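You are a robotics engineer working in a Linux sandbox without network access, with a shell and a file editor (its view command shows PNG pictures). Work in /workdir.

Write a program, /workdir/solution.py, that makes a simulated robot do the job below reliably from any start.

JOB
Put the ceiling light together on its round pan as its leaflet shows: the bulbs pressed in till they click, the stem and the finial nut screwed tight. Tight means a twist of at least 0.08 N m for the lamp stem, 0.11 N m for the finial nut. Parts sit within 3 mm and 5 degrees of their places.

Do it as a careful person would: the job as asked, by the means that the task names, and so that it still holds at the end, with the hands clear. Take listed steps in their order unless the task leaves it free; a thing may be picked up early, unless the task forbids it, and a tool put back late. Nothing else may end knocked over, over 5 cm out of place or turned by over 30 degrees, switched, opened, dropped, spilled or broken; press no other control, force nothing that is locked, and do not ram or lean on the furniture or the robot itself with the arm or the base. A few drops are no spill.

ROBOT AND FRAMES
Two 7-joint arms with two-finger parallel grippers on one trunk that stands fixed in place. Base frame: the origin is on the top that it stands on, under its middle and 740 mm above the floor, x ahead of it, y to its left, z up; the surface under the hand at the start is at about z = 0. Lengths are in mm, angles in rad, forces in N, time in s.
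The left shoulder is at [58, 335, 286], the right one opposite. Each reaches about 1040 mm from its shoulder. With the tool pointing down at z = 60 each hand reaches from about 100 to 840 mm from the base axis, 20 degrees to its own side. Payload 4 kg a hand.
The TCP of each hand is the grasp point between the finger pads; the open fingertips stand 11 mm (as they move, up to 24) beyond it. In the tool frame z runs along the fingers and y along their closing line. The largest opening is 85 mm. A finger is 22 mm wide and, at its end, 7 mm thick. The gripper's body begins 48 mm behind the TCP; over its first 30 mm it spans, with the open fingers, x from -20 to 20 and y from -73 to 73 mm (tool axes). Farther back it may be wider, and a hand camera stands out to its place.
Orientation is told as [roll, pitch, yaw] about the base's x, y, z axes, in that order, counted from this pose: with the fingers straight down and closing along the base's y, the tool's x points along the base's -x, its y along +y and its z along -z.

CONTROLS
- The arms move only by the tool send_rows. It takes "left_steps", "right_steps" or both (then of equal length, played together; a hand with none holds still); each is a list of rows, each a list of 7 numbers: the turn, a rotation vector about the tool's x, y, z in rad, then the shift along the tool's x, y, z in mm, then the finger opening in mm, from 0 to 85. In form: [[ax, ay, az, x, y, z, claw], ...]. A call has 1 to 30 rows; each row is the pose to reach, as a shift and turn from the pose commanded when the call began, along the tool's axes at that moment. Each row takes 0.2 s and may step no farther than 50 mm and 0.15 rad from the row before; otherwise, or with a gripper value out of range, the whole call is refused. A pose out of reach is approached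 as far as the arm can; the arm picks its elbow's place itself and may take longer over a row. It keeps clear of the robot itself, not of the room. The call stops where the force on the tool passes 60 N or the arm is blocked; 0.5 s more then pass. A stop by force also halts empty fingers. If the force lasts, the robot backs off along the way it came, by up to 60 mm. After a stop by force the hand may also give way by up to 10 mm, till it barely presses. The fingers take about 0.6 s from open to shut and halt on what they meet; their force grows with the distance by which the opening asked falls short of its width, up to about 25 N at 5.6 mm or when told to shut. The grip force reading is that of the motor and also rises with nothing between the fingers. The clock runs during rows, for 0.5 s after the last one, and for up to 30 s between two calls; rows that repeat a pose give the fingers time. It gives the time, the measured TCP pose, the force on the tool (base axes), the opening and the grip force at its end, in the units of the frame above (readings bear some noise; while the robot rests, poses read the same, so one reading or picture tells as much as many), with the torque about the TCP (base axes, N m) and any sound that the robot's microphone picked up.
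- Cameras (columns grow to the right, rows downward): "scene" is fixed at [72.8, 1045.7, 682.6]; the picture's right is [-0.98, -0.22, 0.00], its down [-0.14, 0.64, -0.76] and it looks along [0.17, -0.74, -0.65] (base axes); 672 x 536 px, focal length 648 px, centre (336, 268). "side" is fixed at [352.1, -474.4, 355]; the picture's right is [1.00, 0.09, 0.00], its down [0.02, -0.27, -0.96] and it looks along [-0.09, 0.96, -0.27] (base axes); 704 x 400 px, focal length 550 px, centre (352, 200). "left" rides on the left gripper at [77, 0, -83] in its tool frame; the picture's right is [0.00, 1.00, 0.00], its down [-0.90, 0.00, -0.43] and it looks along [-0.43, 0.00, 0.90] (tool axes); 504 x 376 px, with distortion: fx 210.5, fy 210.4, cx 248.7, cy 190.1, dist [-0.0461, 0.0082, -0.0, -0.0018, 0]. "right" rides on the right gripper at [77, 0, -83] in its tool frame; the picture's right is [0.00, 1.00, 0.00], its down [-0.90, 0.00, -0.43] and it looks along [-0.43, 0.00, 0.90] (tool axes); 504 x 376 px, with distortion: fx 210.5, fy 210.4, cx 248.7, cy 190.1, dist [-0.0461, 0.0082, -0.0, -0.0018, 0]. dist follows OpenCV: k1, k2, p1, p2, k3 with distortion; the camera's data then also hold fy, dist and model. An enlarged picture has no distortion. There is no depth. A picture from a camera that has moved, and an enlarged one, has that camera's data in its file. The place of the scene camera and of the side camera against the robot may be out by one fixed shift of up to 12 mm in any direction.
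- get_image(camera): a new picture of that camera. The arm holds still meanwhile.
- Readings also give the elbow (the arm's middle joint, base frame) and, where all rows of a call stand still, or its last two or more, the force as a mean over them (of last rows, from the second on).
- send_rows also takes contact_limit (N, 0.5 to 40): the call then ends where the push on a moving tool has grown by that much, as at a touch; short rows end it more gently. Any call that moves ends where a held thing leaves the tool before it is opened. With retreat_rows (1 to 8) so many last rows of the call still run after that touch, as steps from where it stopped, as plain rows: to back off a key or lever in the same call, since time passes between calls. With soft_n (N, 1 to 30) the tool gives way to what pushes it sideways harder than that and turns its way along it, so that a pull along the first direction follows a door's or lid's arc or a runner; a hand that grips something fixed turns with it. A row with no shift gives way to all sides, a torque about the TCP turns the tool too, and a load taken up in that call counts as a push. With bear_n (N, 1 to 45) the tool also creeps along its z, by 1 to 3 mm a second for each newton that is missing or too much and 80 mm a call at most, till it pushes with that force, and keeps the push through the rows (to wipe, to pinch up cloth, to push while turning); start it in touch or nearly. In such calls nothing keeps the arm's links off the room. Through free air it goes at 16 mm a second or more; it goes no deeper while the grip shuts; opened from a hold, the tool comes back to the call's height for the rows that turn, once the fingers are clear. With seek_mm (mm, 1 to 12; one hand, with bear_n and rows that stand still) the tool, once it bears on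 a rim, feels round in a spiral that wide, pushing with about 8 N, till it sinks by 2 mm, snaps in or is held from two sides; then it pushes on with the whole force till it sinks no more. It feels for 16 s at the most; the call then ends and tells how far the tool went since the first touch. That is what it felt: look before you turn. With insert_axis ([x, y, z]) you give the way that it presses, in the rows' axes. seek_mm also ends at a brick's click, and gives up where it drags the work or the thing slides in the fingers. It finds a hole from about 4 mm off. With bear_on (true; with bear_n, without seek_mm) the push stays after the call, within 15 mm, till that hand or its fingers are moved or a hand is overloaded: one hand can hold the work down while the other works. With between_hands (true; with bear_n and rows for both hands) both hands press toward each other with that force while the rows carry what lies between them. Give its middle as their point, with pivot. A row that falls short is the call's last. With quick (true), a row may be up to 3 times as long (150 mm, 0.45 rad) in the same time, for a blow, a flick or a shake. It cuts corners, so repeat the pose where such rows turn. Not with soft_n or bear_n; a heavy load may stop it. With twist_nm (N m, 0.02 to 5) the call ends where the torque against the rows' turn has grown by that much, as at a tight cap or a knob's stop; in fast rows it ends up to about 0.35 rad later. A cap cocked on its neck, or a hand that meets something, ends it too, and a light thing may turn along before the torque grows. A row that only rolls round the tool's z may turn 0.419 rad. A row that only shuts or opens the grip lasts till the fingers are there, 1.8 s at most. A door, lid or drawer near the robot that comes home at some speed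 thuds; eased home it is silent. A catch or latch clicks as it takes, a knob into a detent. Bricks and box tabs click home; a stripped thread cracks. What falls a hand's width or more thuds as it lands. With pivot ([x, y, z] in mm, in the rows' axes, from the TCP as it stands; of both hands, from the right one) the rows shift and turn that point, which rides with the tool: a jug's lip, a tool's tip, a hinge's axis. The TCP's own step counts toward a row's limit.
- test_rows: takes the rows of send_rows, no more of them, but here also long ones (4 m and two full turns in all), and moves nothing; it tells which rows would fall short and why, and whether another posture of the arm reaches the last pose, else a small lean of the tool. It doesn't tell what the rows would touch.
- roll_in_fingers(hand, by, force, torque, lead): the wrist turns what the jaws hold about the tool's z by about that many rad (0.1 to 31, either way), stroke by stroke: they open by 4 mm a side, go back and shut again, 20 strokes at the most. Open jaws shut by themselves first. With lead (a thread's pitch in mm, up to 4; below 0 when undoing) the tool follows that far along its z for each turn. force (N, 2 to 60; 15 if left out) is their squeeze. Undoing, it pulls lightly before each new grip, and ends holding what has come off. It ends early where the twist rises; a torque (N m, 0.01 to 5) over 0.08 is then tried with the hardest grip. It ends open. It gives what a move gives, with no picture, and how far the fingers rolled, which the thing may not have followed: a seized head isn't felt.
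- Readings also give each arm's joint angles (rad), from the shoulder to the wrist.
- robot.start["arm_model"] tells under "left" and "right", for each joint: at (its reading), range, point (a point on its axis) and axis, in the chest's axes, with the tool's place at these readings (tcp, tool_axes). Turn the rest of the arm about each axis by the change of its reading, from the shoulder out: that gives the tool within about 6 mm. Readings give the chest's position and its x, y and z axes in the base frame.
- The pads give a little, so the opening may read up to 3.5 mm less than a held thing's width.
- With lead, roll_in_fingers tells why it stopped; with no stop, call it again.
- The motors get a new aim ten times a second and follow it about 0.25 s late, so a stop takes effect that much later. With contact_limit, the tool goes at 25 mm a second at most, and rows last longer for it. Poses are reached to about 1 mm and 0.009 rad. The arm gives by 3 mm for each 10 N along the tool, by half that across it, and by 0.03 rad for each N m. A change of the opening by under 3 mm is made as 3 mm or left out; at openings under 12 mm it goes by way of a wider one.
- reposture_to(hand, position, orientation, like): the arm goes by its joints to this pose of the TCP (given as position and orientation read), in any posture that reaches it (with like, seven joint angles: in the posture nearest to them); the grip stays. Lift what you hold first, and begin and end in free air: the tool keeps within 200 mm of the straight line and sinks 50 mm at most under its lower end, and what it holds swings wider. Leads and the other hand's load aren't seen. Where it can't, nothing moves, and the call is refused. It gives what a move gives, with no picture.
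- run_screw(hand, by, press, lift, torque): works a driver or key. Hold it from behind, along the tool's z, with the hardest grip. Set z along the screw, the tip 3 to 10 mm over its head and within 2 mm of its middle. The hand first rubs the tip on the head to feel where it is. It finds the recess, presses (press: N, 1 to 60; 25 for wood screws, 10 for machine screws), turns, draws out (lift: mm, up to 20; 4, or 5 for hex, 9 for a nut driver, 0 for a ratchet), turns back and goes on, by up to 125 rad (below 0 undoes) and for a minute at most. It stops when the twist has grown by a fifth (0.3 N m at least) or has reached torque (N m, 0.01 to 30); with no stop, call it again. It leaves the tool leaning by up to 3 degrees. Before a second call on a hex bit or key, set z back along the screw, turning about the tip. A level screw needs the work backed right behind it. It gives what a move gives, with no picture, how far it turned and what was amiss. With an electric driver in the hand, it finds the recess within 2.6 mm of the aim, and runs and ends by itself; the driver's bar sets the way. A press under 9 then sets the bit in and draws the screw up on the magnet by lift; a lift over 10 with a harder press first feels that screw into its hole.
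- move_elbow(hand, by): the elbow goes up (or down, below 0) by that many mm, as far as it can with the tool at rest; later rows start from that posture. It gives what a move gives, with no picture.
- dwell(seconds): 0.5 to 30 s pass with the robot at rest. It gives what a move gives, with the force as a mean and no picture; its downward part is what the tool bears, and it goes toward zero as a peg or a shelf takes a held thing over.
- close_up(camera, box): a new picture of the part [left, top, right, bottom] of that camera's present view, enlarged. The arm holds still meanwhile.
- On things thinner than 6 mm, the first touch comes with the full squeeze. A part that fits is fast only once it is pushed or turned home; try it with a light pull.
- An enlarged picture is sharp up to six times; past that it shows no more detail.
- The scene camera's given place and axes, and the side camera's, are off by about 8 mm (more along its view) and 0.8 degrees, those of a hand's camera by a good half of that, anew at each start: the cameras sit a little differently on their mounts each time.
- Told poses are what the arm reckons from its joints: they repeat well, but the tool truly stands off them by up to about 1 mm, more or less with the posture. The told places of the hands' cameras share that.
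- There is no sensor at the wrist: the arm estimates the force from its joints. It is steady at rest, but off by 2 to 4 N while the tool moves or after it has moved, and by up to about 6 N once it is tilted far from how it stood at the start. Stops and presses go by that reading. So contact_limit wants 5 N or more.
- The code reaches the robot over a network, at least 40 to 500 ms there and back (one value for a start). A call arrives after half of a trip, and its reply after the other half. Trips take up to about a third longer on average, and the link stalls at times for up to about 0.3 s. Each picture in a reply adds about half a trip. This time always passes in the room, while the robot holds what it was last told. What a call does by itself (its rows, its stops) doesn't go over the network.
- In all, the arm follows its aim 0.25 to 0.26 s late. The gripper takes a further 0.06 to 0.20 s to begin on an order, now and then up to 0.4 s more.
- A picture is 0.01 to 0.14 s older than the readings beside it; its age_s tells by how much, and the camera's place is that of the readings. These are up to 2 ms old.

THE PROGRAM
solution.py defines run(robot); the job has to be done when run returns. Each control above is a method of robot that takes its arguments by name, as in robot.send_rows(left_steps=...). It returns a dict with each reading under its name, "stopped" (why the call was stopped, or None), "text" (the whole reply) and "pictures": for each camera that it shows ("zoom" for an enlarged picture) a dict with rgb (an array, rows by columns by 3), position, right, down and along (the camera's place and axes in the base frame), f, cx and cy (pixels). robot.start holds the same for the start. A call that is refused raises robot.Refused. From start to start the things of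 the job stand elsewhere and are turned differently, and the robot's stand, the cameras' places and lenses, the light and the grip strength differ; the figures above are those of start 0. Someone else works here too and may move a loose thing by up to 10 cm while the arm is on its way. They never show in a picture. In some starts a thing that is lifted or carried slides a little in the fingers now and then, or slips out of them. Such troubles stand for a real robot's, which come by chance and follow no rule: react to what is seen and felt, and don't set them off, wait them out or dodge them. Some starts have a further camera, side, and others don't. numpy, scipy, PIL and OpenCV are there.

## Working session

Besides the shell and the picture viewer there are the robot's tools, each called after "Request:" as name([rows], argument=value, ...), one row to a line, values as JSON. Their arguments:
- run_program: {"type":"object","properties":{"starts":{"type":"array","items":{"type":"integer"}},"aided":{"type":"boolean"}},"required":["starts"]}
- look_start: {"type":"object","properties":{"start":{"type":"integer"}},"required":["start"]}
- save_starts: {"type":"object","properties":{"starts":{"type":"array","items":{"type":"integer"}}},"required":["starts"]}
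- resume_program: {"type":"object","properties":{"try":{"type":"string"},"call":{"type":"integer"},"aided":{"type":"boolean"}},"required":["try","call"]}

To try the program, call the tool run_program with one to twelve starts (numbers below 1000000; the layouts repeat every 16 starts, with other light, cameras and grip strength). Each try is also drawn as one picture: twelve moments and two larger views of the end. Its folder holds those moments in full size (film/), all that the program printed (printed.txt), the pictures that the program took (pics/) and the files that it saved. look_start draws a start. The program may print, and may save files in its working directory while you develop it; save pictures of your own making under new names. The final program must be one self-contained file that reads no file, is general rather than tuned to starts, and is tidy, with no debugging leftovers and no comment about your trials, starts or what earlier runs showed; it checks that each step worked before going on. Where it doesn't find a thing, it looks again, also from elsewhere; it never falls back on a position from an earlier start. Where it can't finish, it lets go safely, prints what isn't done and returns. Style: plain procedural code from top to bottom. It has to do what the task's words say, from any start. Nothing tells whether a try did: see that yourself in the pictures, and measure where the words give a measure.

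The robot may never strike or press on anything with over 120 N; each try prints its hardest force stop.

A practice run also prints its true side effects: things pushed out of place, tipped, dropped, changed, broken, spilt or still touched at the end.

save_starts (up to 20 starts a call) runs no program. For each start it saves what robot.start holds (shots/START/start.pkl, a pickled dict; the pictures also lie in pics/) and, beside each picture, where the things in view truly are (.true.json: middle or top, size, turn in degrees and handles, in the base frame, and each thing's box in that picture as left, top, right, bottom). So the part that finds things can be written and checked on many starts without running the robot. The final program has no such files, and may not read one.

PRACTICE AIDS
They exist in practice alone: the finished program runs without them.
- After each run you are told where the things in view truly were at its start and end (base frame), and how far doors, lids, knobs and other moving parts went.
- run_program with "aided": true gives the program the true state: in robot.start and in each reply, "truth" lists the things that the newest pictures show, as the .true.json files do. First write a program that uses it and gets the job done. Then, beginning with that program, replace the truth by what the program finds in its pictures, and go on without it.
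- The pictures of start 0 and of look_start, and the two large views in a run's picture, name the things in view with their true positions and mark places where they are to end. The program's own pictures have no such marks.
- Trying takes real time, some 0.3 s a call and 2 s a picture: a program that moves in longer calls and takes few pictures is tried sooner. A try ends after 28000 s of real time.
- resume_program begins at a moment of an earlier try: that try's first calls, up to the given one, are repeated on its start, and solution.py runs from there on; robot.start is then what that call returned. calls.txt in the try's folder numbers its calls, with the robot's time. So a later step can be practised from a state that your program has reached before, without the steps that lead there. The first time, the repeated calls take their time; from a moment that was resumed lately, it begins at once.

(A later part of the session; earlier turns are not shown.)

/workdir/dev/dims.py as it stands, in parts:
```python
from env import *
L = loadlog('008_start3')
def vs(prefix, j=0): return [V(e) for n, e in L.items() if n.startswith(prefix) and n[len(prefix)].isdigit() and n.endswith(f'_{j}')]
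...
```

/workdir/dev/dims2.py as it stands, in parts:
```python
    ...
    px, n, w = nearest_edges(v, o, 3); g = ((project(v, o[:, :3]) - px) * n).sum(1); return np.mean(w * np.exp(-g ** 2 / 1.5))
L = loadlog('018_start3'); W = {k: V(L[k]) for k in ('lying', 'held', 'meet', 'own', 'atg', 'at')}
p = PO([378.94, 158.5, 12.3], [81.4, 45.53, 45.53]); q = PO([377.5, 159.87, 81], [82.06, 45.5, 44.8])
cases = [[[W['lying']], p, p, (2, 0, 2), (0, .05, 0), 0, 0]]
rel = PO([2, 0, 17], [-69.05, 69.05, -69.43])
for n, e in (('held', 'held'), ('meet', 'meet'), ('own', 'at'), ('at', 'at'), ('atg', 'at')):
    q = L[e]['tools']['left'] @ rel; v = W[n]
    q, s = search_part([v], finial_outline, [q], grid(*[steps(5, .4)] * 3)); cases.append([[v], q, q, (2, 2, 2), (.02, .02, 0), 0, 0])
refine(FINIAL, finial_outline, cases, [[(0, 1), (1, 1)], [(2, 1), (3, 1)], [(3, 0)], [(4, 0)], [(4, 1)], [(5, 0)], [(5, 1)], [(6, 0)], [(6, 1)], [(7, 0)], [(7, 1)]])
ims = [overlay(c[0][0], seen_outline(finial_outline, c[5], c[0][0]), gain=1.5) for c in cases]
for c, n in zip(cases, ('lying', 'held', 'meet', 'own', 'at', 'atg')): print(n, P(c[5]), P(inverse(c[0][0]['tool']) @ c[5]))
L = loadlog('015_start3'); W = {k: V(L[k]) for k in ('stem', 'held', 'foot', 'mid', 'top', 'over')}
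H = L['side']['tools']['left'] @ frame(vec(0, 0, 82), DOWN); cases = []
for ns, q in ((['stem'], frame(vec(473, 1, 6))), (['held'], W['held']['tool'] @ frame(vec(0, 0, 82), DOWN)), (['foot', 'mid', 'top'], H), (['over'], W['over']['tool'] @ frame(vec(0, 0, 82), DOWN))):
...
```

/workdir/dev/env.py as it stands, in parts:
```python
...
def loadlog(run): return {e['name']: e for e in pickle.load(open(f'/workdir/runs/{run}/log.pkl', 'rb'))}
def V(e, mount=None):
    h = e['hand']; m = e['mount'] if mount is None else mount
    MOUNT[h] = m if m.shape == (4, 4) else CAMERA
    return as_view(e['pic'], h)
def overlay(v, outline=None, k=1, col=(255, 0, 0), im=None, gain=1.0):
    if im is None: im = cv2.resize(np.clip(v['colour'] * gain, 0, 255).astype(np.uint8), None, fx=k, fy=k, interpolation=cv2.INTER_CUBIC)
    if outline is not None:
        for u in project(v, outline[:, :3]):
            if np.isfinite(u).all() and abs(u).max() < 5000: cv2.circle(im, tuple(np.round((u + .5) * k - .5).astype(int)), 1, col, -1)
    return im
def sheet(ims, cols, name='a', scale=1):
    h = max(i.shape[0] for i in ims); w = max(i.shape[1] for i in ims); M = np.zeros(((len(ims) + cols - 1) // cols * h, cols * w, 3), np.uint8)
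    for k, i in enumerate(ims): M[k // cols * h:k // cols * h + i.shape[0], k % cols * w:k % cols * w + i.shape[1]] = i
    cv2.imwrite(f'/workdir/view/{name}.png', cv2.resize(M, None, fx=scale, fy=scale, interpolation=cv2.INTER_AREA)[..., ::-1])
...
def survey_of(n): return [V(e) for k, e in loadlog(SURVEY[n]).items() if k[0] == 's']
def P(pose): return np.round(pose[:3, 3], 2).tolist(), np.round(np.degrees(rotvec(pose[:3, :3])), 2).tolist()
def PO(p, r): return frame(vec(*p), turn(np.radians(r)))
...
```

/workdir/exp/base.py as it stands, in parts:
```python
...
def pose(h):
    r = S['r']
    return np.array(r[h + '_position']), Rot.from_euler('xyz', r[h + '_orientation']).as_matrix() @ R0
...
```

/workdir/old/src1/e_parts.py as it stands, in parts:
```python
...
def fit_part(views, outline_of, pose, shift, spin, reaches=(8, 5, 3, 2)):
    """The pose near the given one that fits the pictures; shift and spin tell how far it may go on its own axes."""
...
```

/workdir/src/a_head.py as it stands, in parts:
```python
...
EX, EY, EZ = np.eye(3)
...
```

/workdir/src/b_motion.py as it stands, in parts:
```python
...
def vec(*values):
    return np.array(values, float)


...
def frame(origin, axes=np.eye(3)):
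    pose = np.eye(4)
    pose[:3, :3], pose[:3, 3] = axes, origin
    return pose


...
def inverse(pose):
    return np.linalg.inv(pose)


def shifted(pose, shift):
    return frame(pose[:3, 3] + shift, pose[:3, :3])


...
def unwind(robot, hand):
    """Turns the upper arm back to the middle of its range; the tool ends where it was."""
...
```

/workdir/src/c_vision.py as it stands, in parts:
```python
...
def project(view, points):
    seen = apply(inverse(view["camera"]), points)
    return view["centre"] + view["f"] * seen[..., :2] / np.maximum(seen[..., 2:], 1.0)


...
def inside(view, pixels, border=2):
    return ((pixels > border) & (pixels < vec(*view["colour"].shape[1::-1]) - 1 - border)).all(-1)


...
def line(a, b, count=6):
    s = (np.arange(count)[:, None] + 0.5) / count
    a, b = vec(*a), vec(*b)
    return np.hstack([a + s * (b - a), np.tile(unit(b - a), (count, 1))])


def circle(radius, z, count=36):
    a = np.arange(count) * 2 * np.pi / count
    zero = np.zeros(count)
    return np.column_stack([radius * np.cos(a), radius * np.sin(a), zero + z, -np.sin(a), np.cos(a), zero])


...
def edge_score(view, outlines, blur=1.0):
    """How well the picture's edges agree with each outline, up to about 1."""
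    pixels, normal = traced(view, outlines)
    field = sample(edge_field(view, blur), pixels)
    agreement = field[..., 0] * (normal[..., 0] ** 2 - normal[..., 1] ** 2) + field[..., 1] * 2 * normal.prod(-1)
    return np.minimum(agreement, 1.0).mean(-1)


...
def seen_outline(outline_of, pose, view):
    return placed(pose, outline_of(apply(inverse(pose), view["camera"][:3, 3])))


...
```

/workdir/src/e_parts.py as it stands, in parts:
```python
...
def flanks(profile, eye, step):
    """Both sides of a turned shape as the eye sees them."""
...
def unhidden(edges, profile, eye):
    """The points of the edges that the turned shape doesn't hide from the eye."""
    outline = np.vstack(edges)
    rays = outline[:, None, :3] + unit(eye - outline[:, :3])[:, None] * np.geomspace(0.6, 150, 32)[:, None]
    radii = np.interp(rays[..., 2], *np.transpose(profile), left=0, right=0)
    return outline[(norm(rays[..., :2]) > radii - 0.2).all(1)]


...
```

View /workdir/view/a.png

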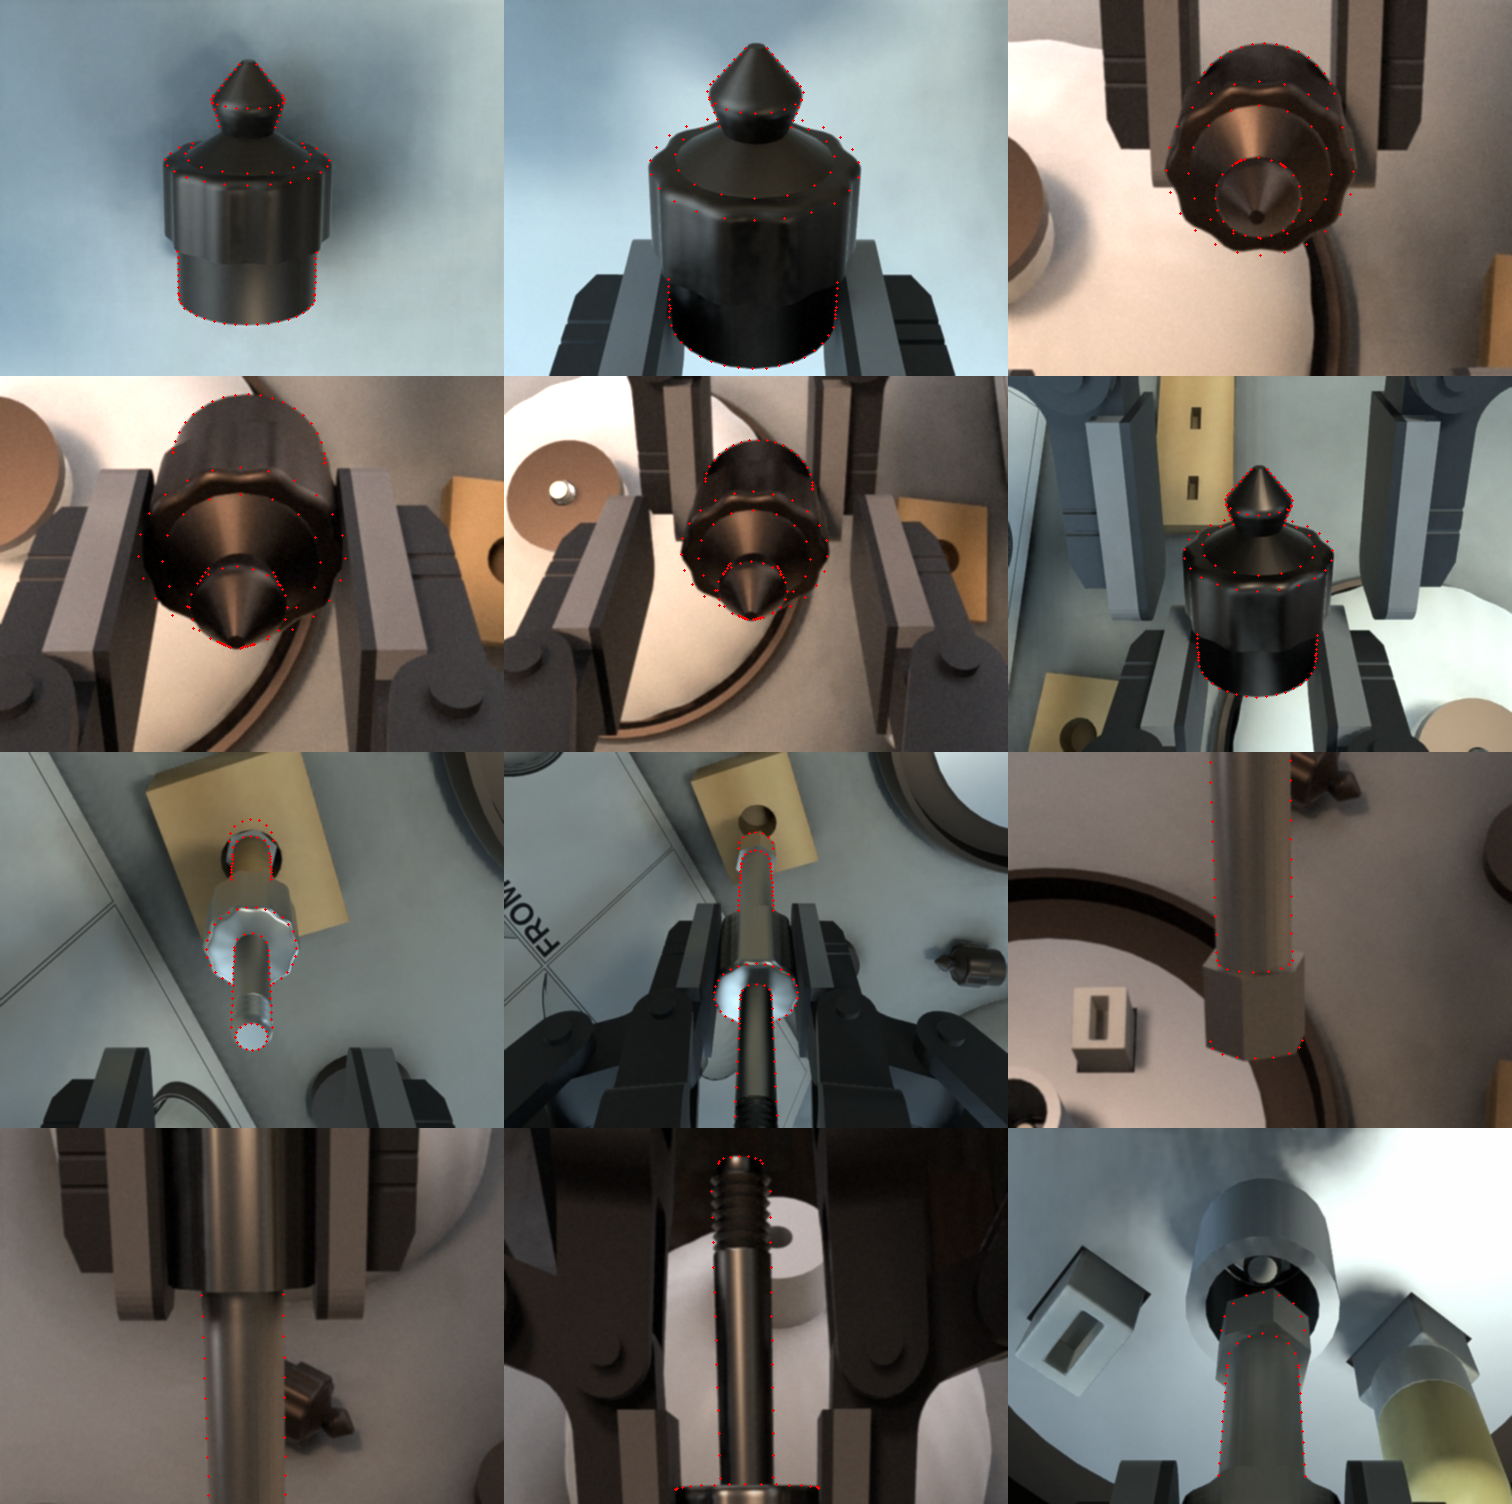

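```bash
cd /workdir && python3 - <<'E'
s=open('src/e_parts.py').read()
i=s.index('STEM = '); j=s.index('RING = ')
s=s[:i]+'''STEM = [(0, 7.6), (13.8, 7.6), (13.8, 5.95), (61, 5.95), (61, 10.7), (85, 10.7), (85, 3.95), (122.5, 3.95), (122.5, 3), (124.2, 3)]
FINIAL = [(0, 11.4), (11, 11.4), (11, 12.9), (23.6, 12.9), (24.55, 9.9), (28.6, 4.27), (33.25, 5.7), (39.1, 1)]
'''+s[j:]
open('src/e_parts.py','w').write(s)
s=open('dev/dims2.py').read()
open('dev/dims3.py','w').write(s[:s.index("L = loadlog('018")]+'''
L = loadlog('018_start3'); W = {k: V(L[k]) for k in ('lying', 'held', 'meet', 'own', 'atg', 'at')}
G = shifted(W['held']['tool'], -70 * EZ); print(P(G))
vs = [W['lying']] + [dict(W[n], camera=G @ inverse(W[n]['tool']) @ W[n]['camera']) for n in ('held', 'atg')]
F0 = list(FINIAL)
for sc_ in (0.98, 0.99, 1, 1.01, 1.02, 1.03):
    FINIAL[:] = [(h * sc_, r * sc_) for h, r in F0]
    p = PO([378.94, 158.5, 12.3], [81.4, 45.53, 45.53]); out = []
    for v in vs:
        q, sh = fit_part([v], finial_outline, p, p @ frame(15 * EZ), (3, 3, 3), (0, .05, 0), (20, 14, 8, 5, 3, 2)); out.append((P(q)[0], round(sh, 2)))
    print(sc_, out)
''')
E
python3 dev/dims3.py; grep play runs/018_start3/log.txt | sed -n 2,7p | cut -c1-150
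```

```text
([376.01, 160.75, 25.44], [173.22, -48.77, -0.55])
0.98 [([380.26, 157.45, 16.07], np.float64(0.7)), ([381.1, 157.67, 14.54], np.float64(0.58)), ([380.94, 157.71, 14.34], np.float64(0.68))]
0.99 [([379.62, 157.83, 14.42], np.float64(0.69)), ([380.47, 158.07, 13.58], np.float64(0.55)), ([380.3, 158.09, 13.38], np.float64(0.65))]
1 [([378.99, 158.22, 12.76], np.float64(0.71)), ([379.86, 158.46, 12.63], np.float64(0.55)), ([379.7, 158.48, 12.44], np.float64(0.66))]
1.01 [([378.37, 158.6, 11.14], np.float64(0.68)), ([379.24, 158.84, 11.69], np.float64(0.55)), ([379.08, 158.85, 11.49], np.float64(0.64))]
1.02 [([377.73, 158.99, 9.49], np.float64(0.69)), ([378.63, 159.23, 10.74], np.float64(0.55)), ([378.46, 159.23, 10.54], np.float64(0.65))]
1.03 [([377.1, 159.37, 7.83], np.float64(0.7)), ([378.01, 159.61, 9.79], np.float64(0.55)), ([377.84, 159.62, 9.59], np.float64(0.65))]
   301.4 play l [376.5, 159.6, 95.7] [0.0, -0.005, 2.6] w 33.6 g 0.0 F [0.2, 0.3, 0.9] Tz 0.0 q [-0.3, 2.1, 0.2, 0.6, -0.2] el 662  
   302.5 play l [375.2, 161.2, 45.5] [0.0, -0.007, 2.601] w 33.6 g 0.0 F [-0.3, 0.4, 0.2] Tz 0.04 q [-0.2, 2.1, 0.3, 0.5, -0.2] el 638  
   303.9 play{'contact_limit': 6} l [375.7, 160.7, 25.6] [0.0, -0.007, 2.592] w 33.6 g 0.2 F [0.4, 0.2, 0.0] Tz -0.01 q [-0.2, 2.1, 0.3, 0.4, -0.2] el
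   305.4 play l [375.7, 160.7, 25.5] [0.0, -0.005, 2.592] w 22.8 g 27.9 F [0.4, 0.4, 0.0] Tz -0.02 q [-0.2, 2.1, 0.3, 0.4, -0.2] el 625  
   306.5 play l [376.0, 160.5, 95.9] [0.0, -0.005, 2.592] w 22.8 g 27.6 F [-0.3, 0.7, -0.8] Tz -0.11 q [-0.3, 2.1, 0.2, 0.6, -0.1] el 662  
   311.0 play l [380.1, 0.7, 239.4] [0.005, 0.785, 1.572] w 22.8 g 27.8 F [0.0, -1.3, -1.2] Tz 0.1 q [-0.9, 2.1, -0.7, 0.5, 1.7] el 664  
```

```bash
cd /workdir
cat > dev/t.py <<'E'
exec(open('/workdir/dev/env.py').read())
# dome and leaflet shapes
vs = survey_of(3); ims = []
dome = frame(vec(384, 291, 0))
DOME = [(0, 88), (10, 87.5), (25, 85), (40, 80.5), (55, 73), (70, 61.5), (82, 48), (92, 32), (98, 19.6), (117.8, 19.6)]
def leaf(eye): return np.vstack([line((0, -210, 0), (0, 210, 0), 30), line((0, 210, 0), (193, 210, 265), 25), line((0, -210, 0), (193, -210, 265), 25), line((193, -210, 265), (193, 210, 265), 30)])
lp = frame(vec(616 - 96.5, -1, 0))
for k in (1, 6, 15, 20, 8, 9, 11, 22, 13):
    v = vs[k]; im = overlay(v, seen_outline(lambda e: unhidden([flanks(DOME, e, 4), circle(88, 0, 60), circle(19.6, 117.8)], DOME, e), dome, v))
    ims.append(overlay(v, seen_outline(leaf, lp, v), im=im))
sheet(ims, 3)
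E
python3 dev/t.py
```

```text
(no output)
```

View /workdir/view/a.png

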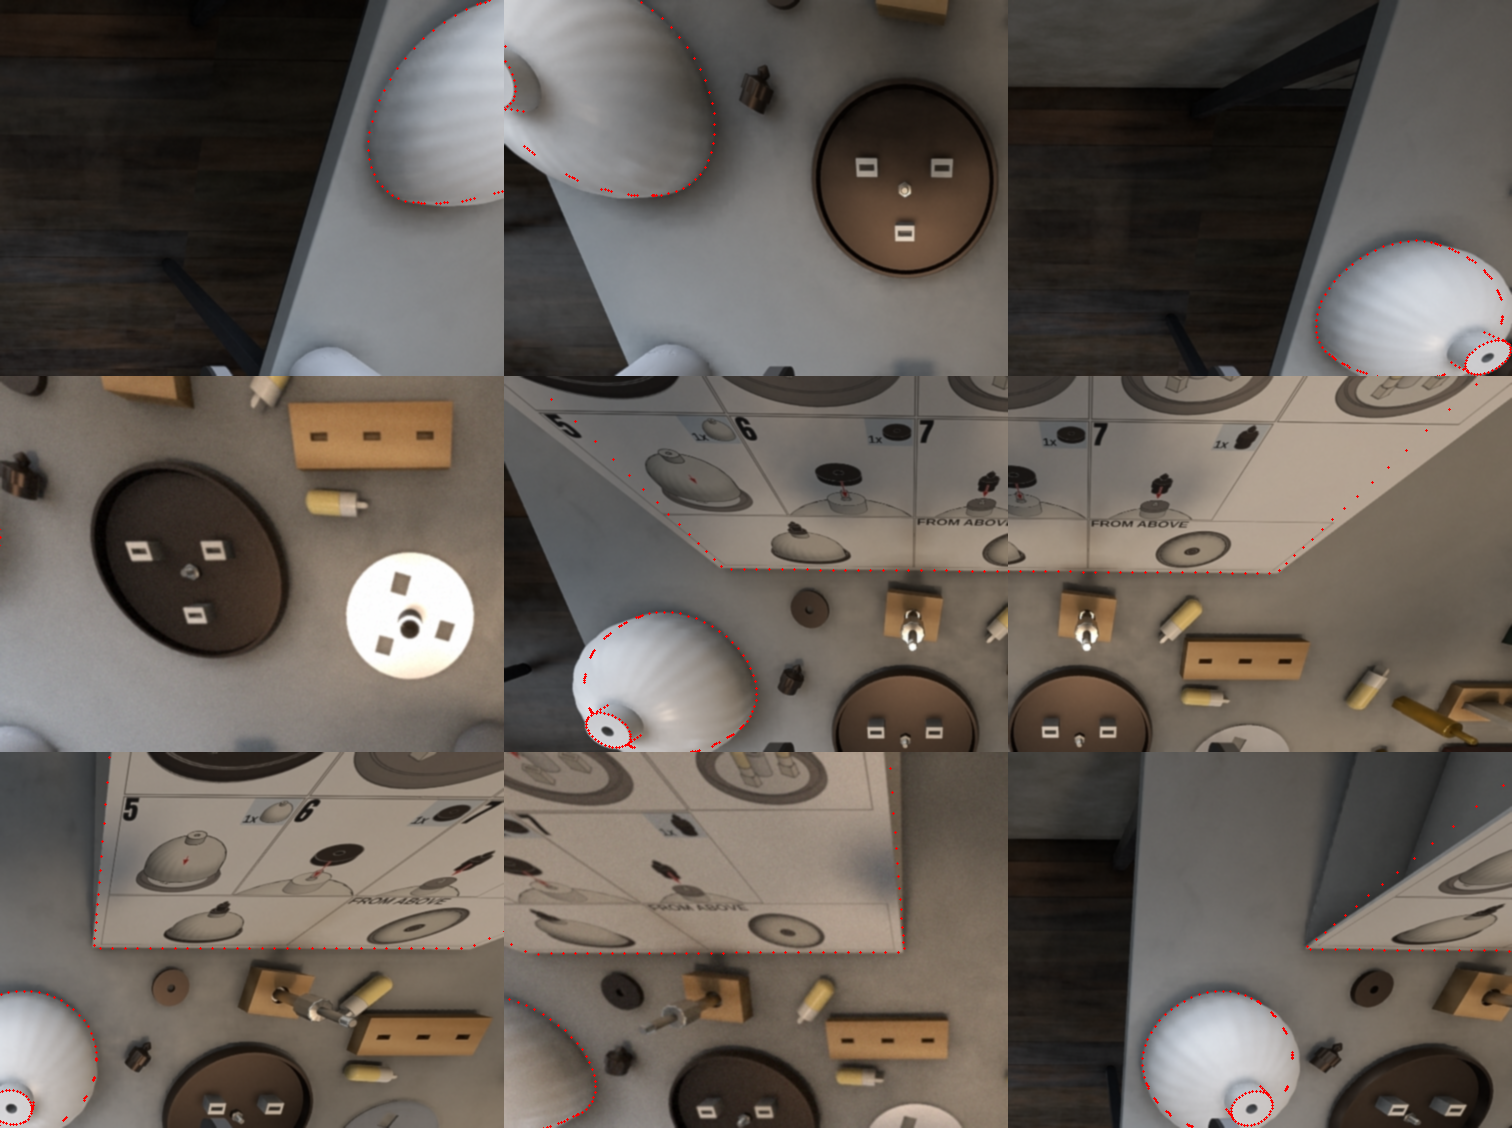

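```bash
cd /workdir && cat > dev/t.py <<'E'
exec(open('/workdir/dev/env.py').read())
vs = survey_of(3); ims = []
def tot(fn, pose): return sum(edge_score(v, o, 1.0) * len(o) for v in vs for o in [seen_outline(fn, pose, v)])
res = []
for d in range(130, 195, 3):
  for x in (517, 518, 519, 520, 521):
    res.append((tot(lambda e: np.vstack([line((0, 210, 0), (d, 210, 265), 25), line((0, -210, 0), (d, -210, 265), 25)]), frame(vec(x, -1, 0))), d, x))
print(sorted(res)[-4:])
res = []
for H in range(94, 108, 2):
  for p in (1.8, 2, 2.2, 2.4, 2.6):
    DOME = [(h, 88 * (1 - (h / H) ** p) ** (1 / p)) for h in H * np.sin(np.linspace(0, 1.35, 30))]
    res.append((tot(lambda e: flanks(DOME, e, 4), frame(vec(384, 291, 0))), H, p))
print(sorted(res)[-4:])
v = V(loadlog('008_start3')[list(loadlog('008_start3'))[0]]) if 0 else None
E
python3 dev/t.py
```

```text
[(np.float64(85.53461233492195), 154, 517), (np.float64(86.00971149492689), 151, 518), (np.float64(86.75973744937716), 148, 520), (np.float64(86.91100848931502), 151, 519)]
[(np.float64(380.702481961859), 106, 2.6), (np.float64(383.6691382907584), 100, 2.6), (np.float64(389.07786977898655), 104, 2.6), (np.float64(391.4542787412029), 102, 2.6)]
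```

```bash
cd /workdir && cat > dev/t.py <<'E'
exec(open('/workdir/dev/env.py').read())
vs = survey_of(3); ims = []
def mean(fn, pose):
    a = b = 0
    for v in vs:
        o = seen_outline(fn, pose, v); n = inside(v, project(v, o[:, :3])).sum()
        if n: a += edge_score(v, o, 1.0) * len(o); b += n
    return a / b
res = []
for H in range(94, 108, 2):
  for p in (2, 2.1, 2.2, 2.3, 2.4, 2.5, 2.6, 2.8):
    DOME = [(h, 88 * (1 - (h / H) ** p) ** (1 / p)) for h in H * np.sin(np.linspace(0, 1.35, 30))]
    res.append((round(mean(lambda e: flanks(DOME, e, 4), frame(vec(384, 291, 0))), 3), H, p))
print(sorted(res)[-4:]); _, H, p = sorted(res)[-1]
print([(h, round(88 * (1 - (h / H) ** p) ** (1 / p), 1)) for h in (0, 20, 40, 55, 70, 80, 90, 95, 98) if h < H])
E
python3 dev/t.py
```

```text
[(np.float64(0.824), 100, 2.8), (np.float64(0.836), 94, 2.8), (np.float64(0.84), 98, 2.8), (np.float64(0.843), 96, 2.8)]
[(0, 88.0), (20, 87.6), (40, 85.2), (55, 80.9), (70, 72.8), (80, 63.4), (90, 46.3), (95, 24.8)]
```

```bash
cd /workdir && cat > dev/t.py <<'E'
exec(open('/workdir/dev/env.py').read())
L = loadlog('017_start3'); vs = survey_of(3); dome = frame(vec(384, 291, 0))
ims = []
for v in (vs[1], vs[6], vs[8], vs[13]):
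    im = None
    for H, p, col in ((96, 2.8, (255, 0, 0)), (99, 2.3, (0, 255, 0))):
        DOME = [(h, 88 * (1 - (h / H) ** p) ** (1 / p)) for h in H * np.sin(np.linspace(0, 1.45, 60))]
        im = overlay(v, seen_outline(lambda e: flanks(DOME, e, 4), dome, v), k=1.5, col=col, im=im)
    ims.append(im)
sheet(ims, 2)
E
python3 dev/t.py
```

```text
(no output)
```

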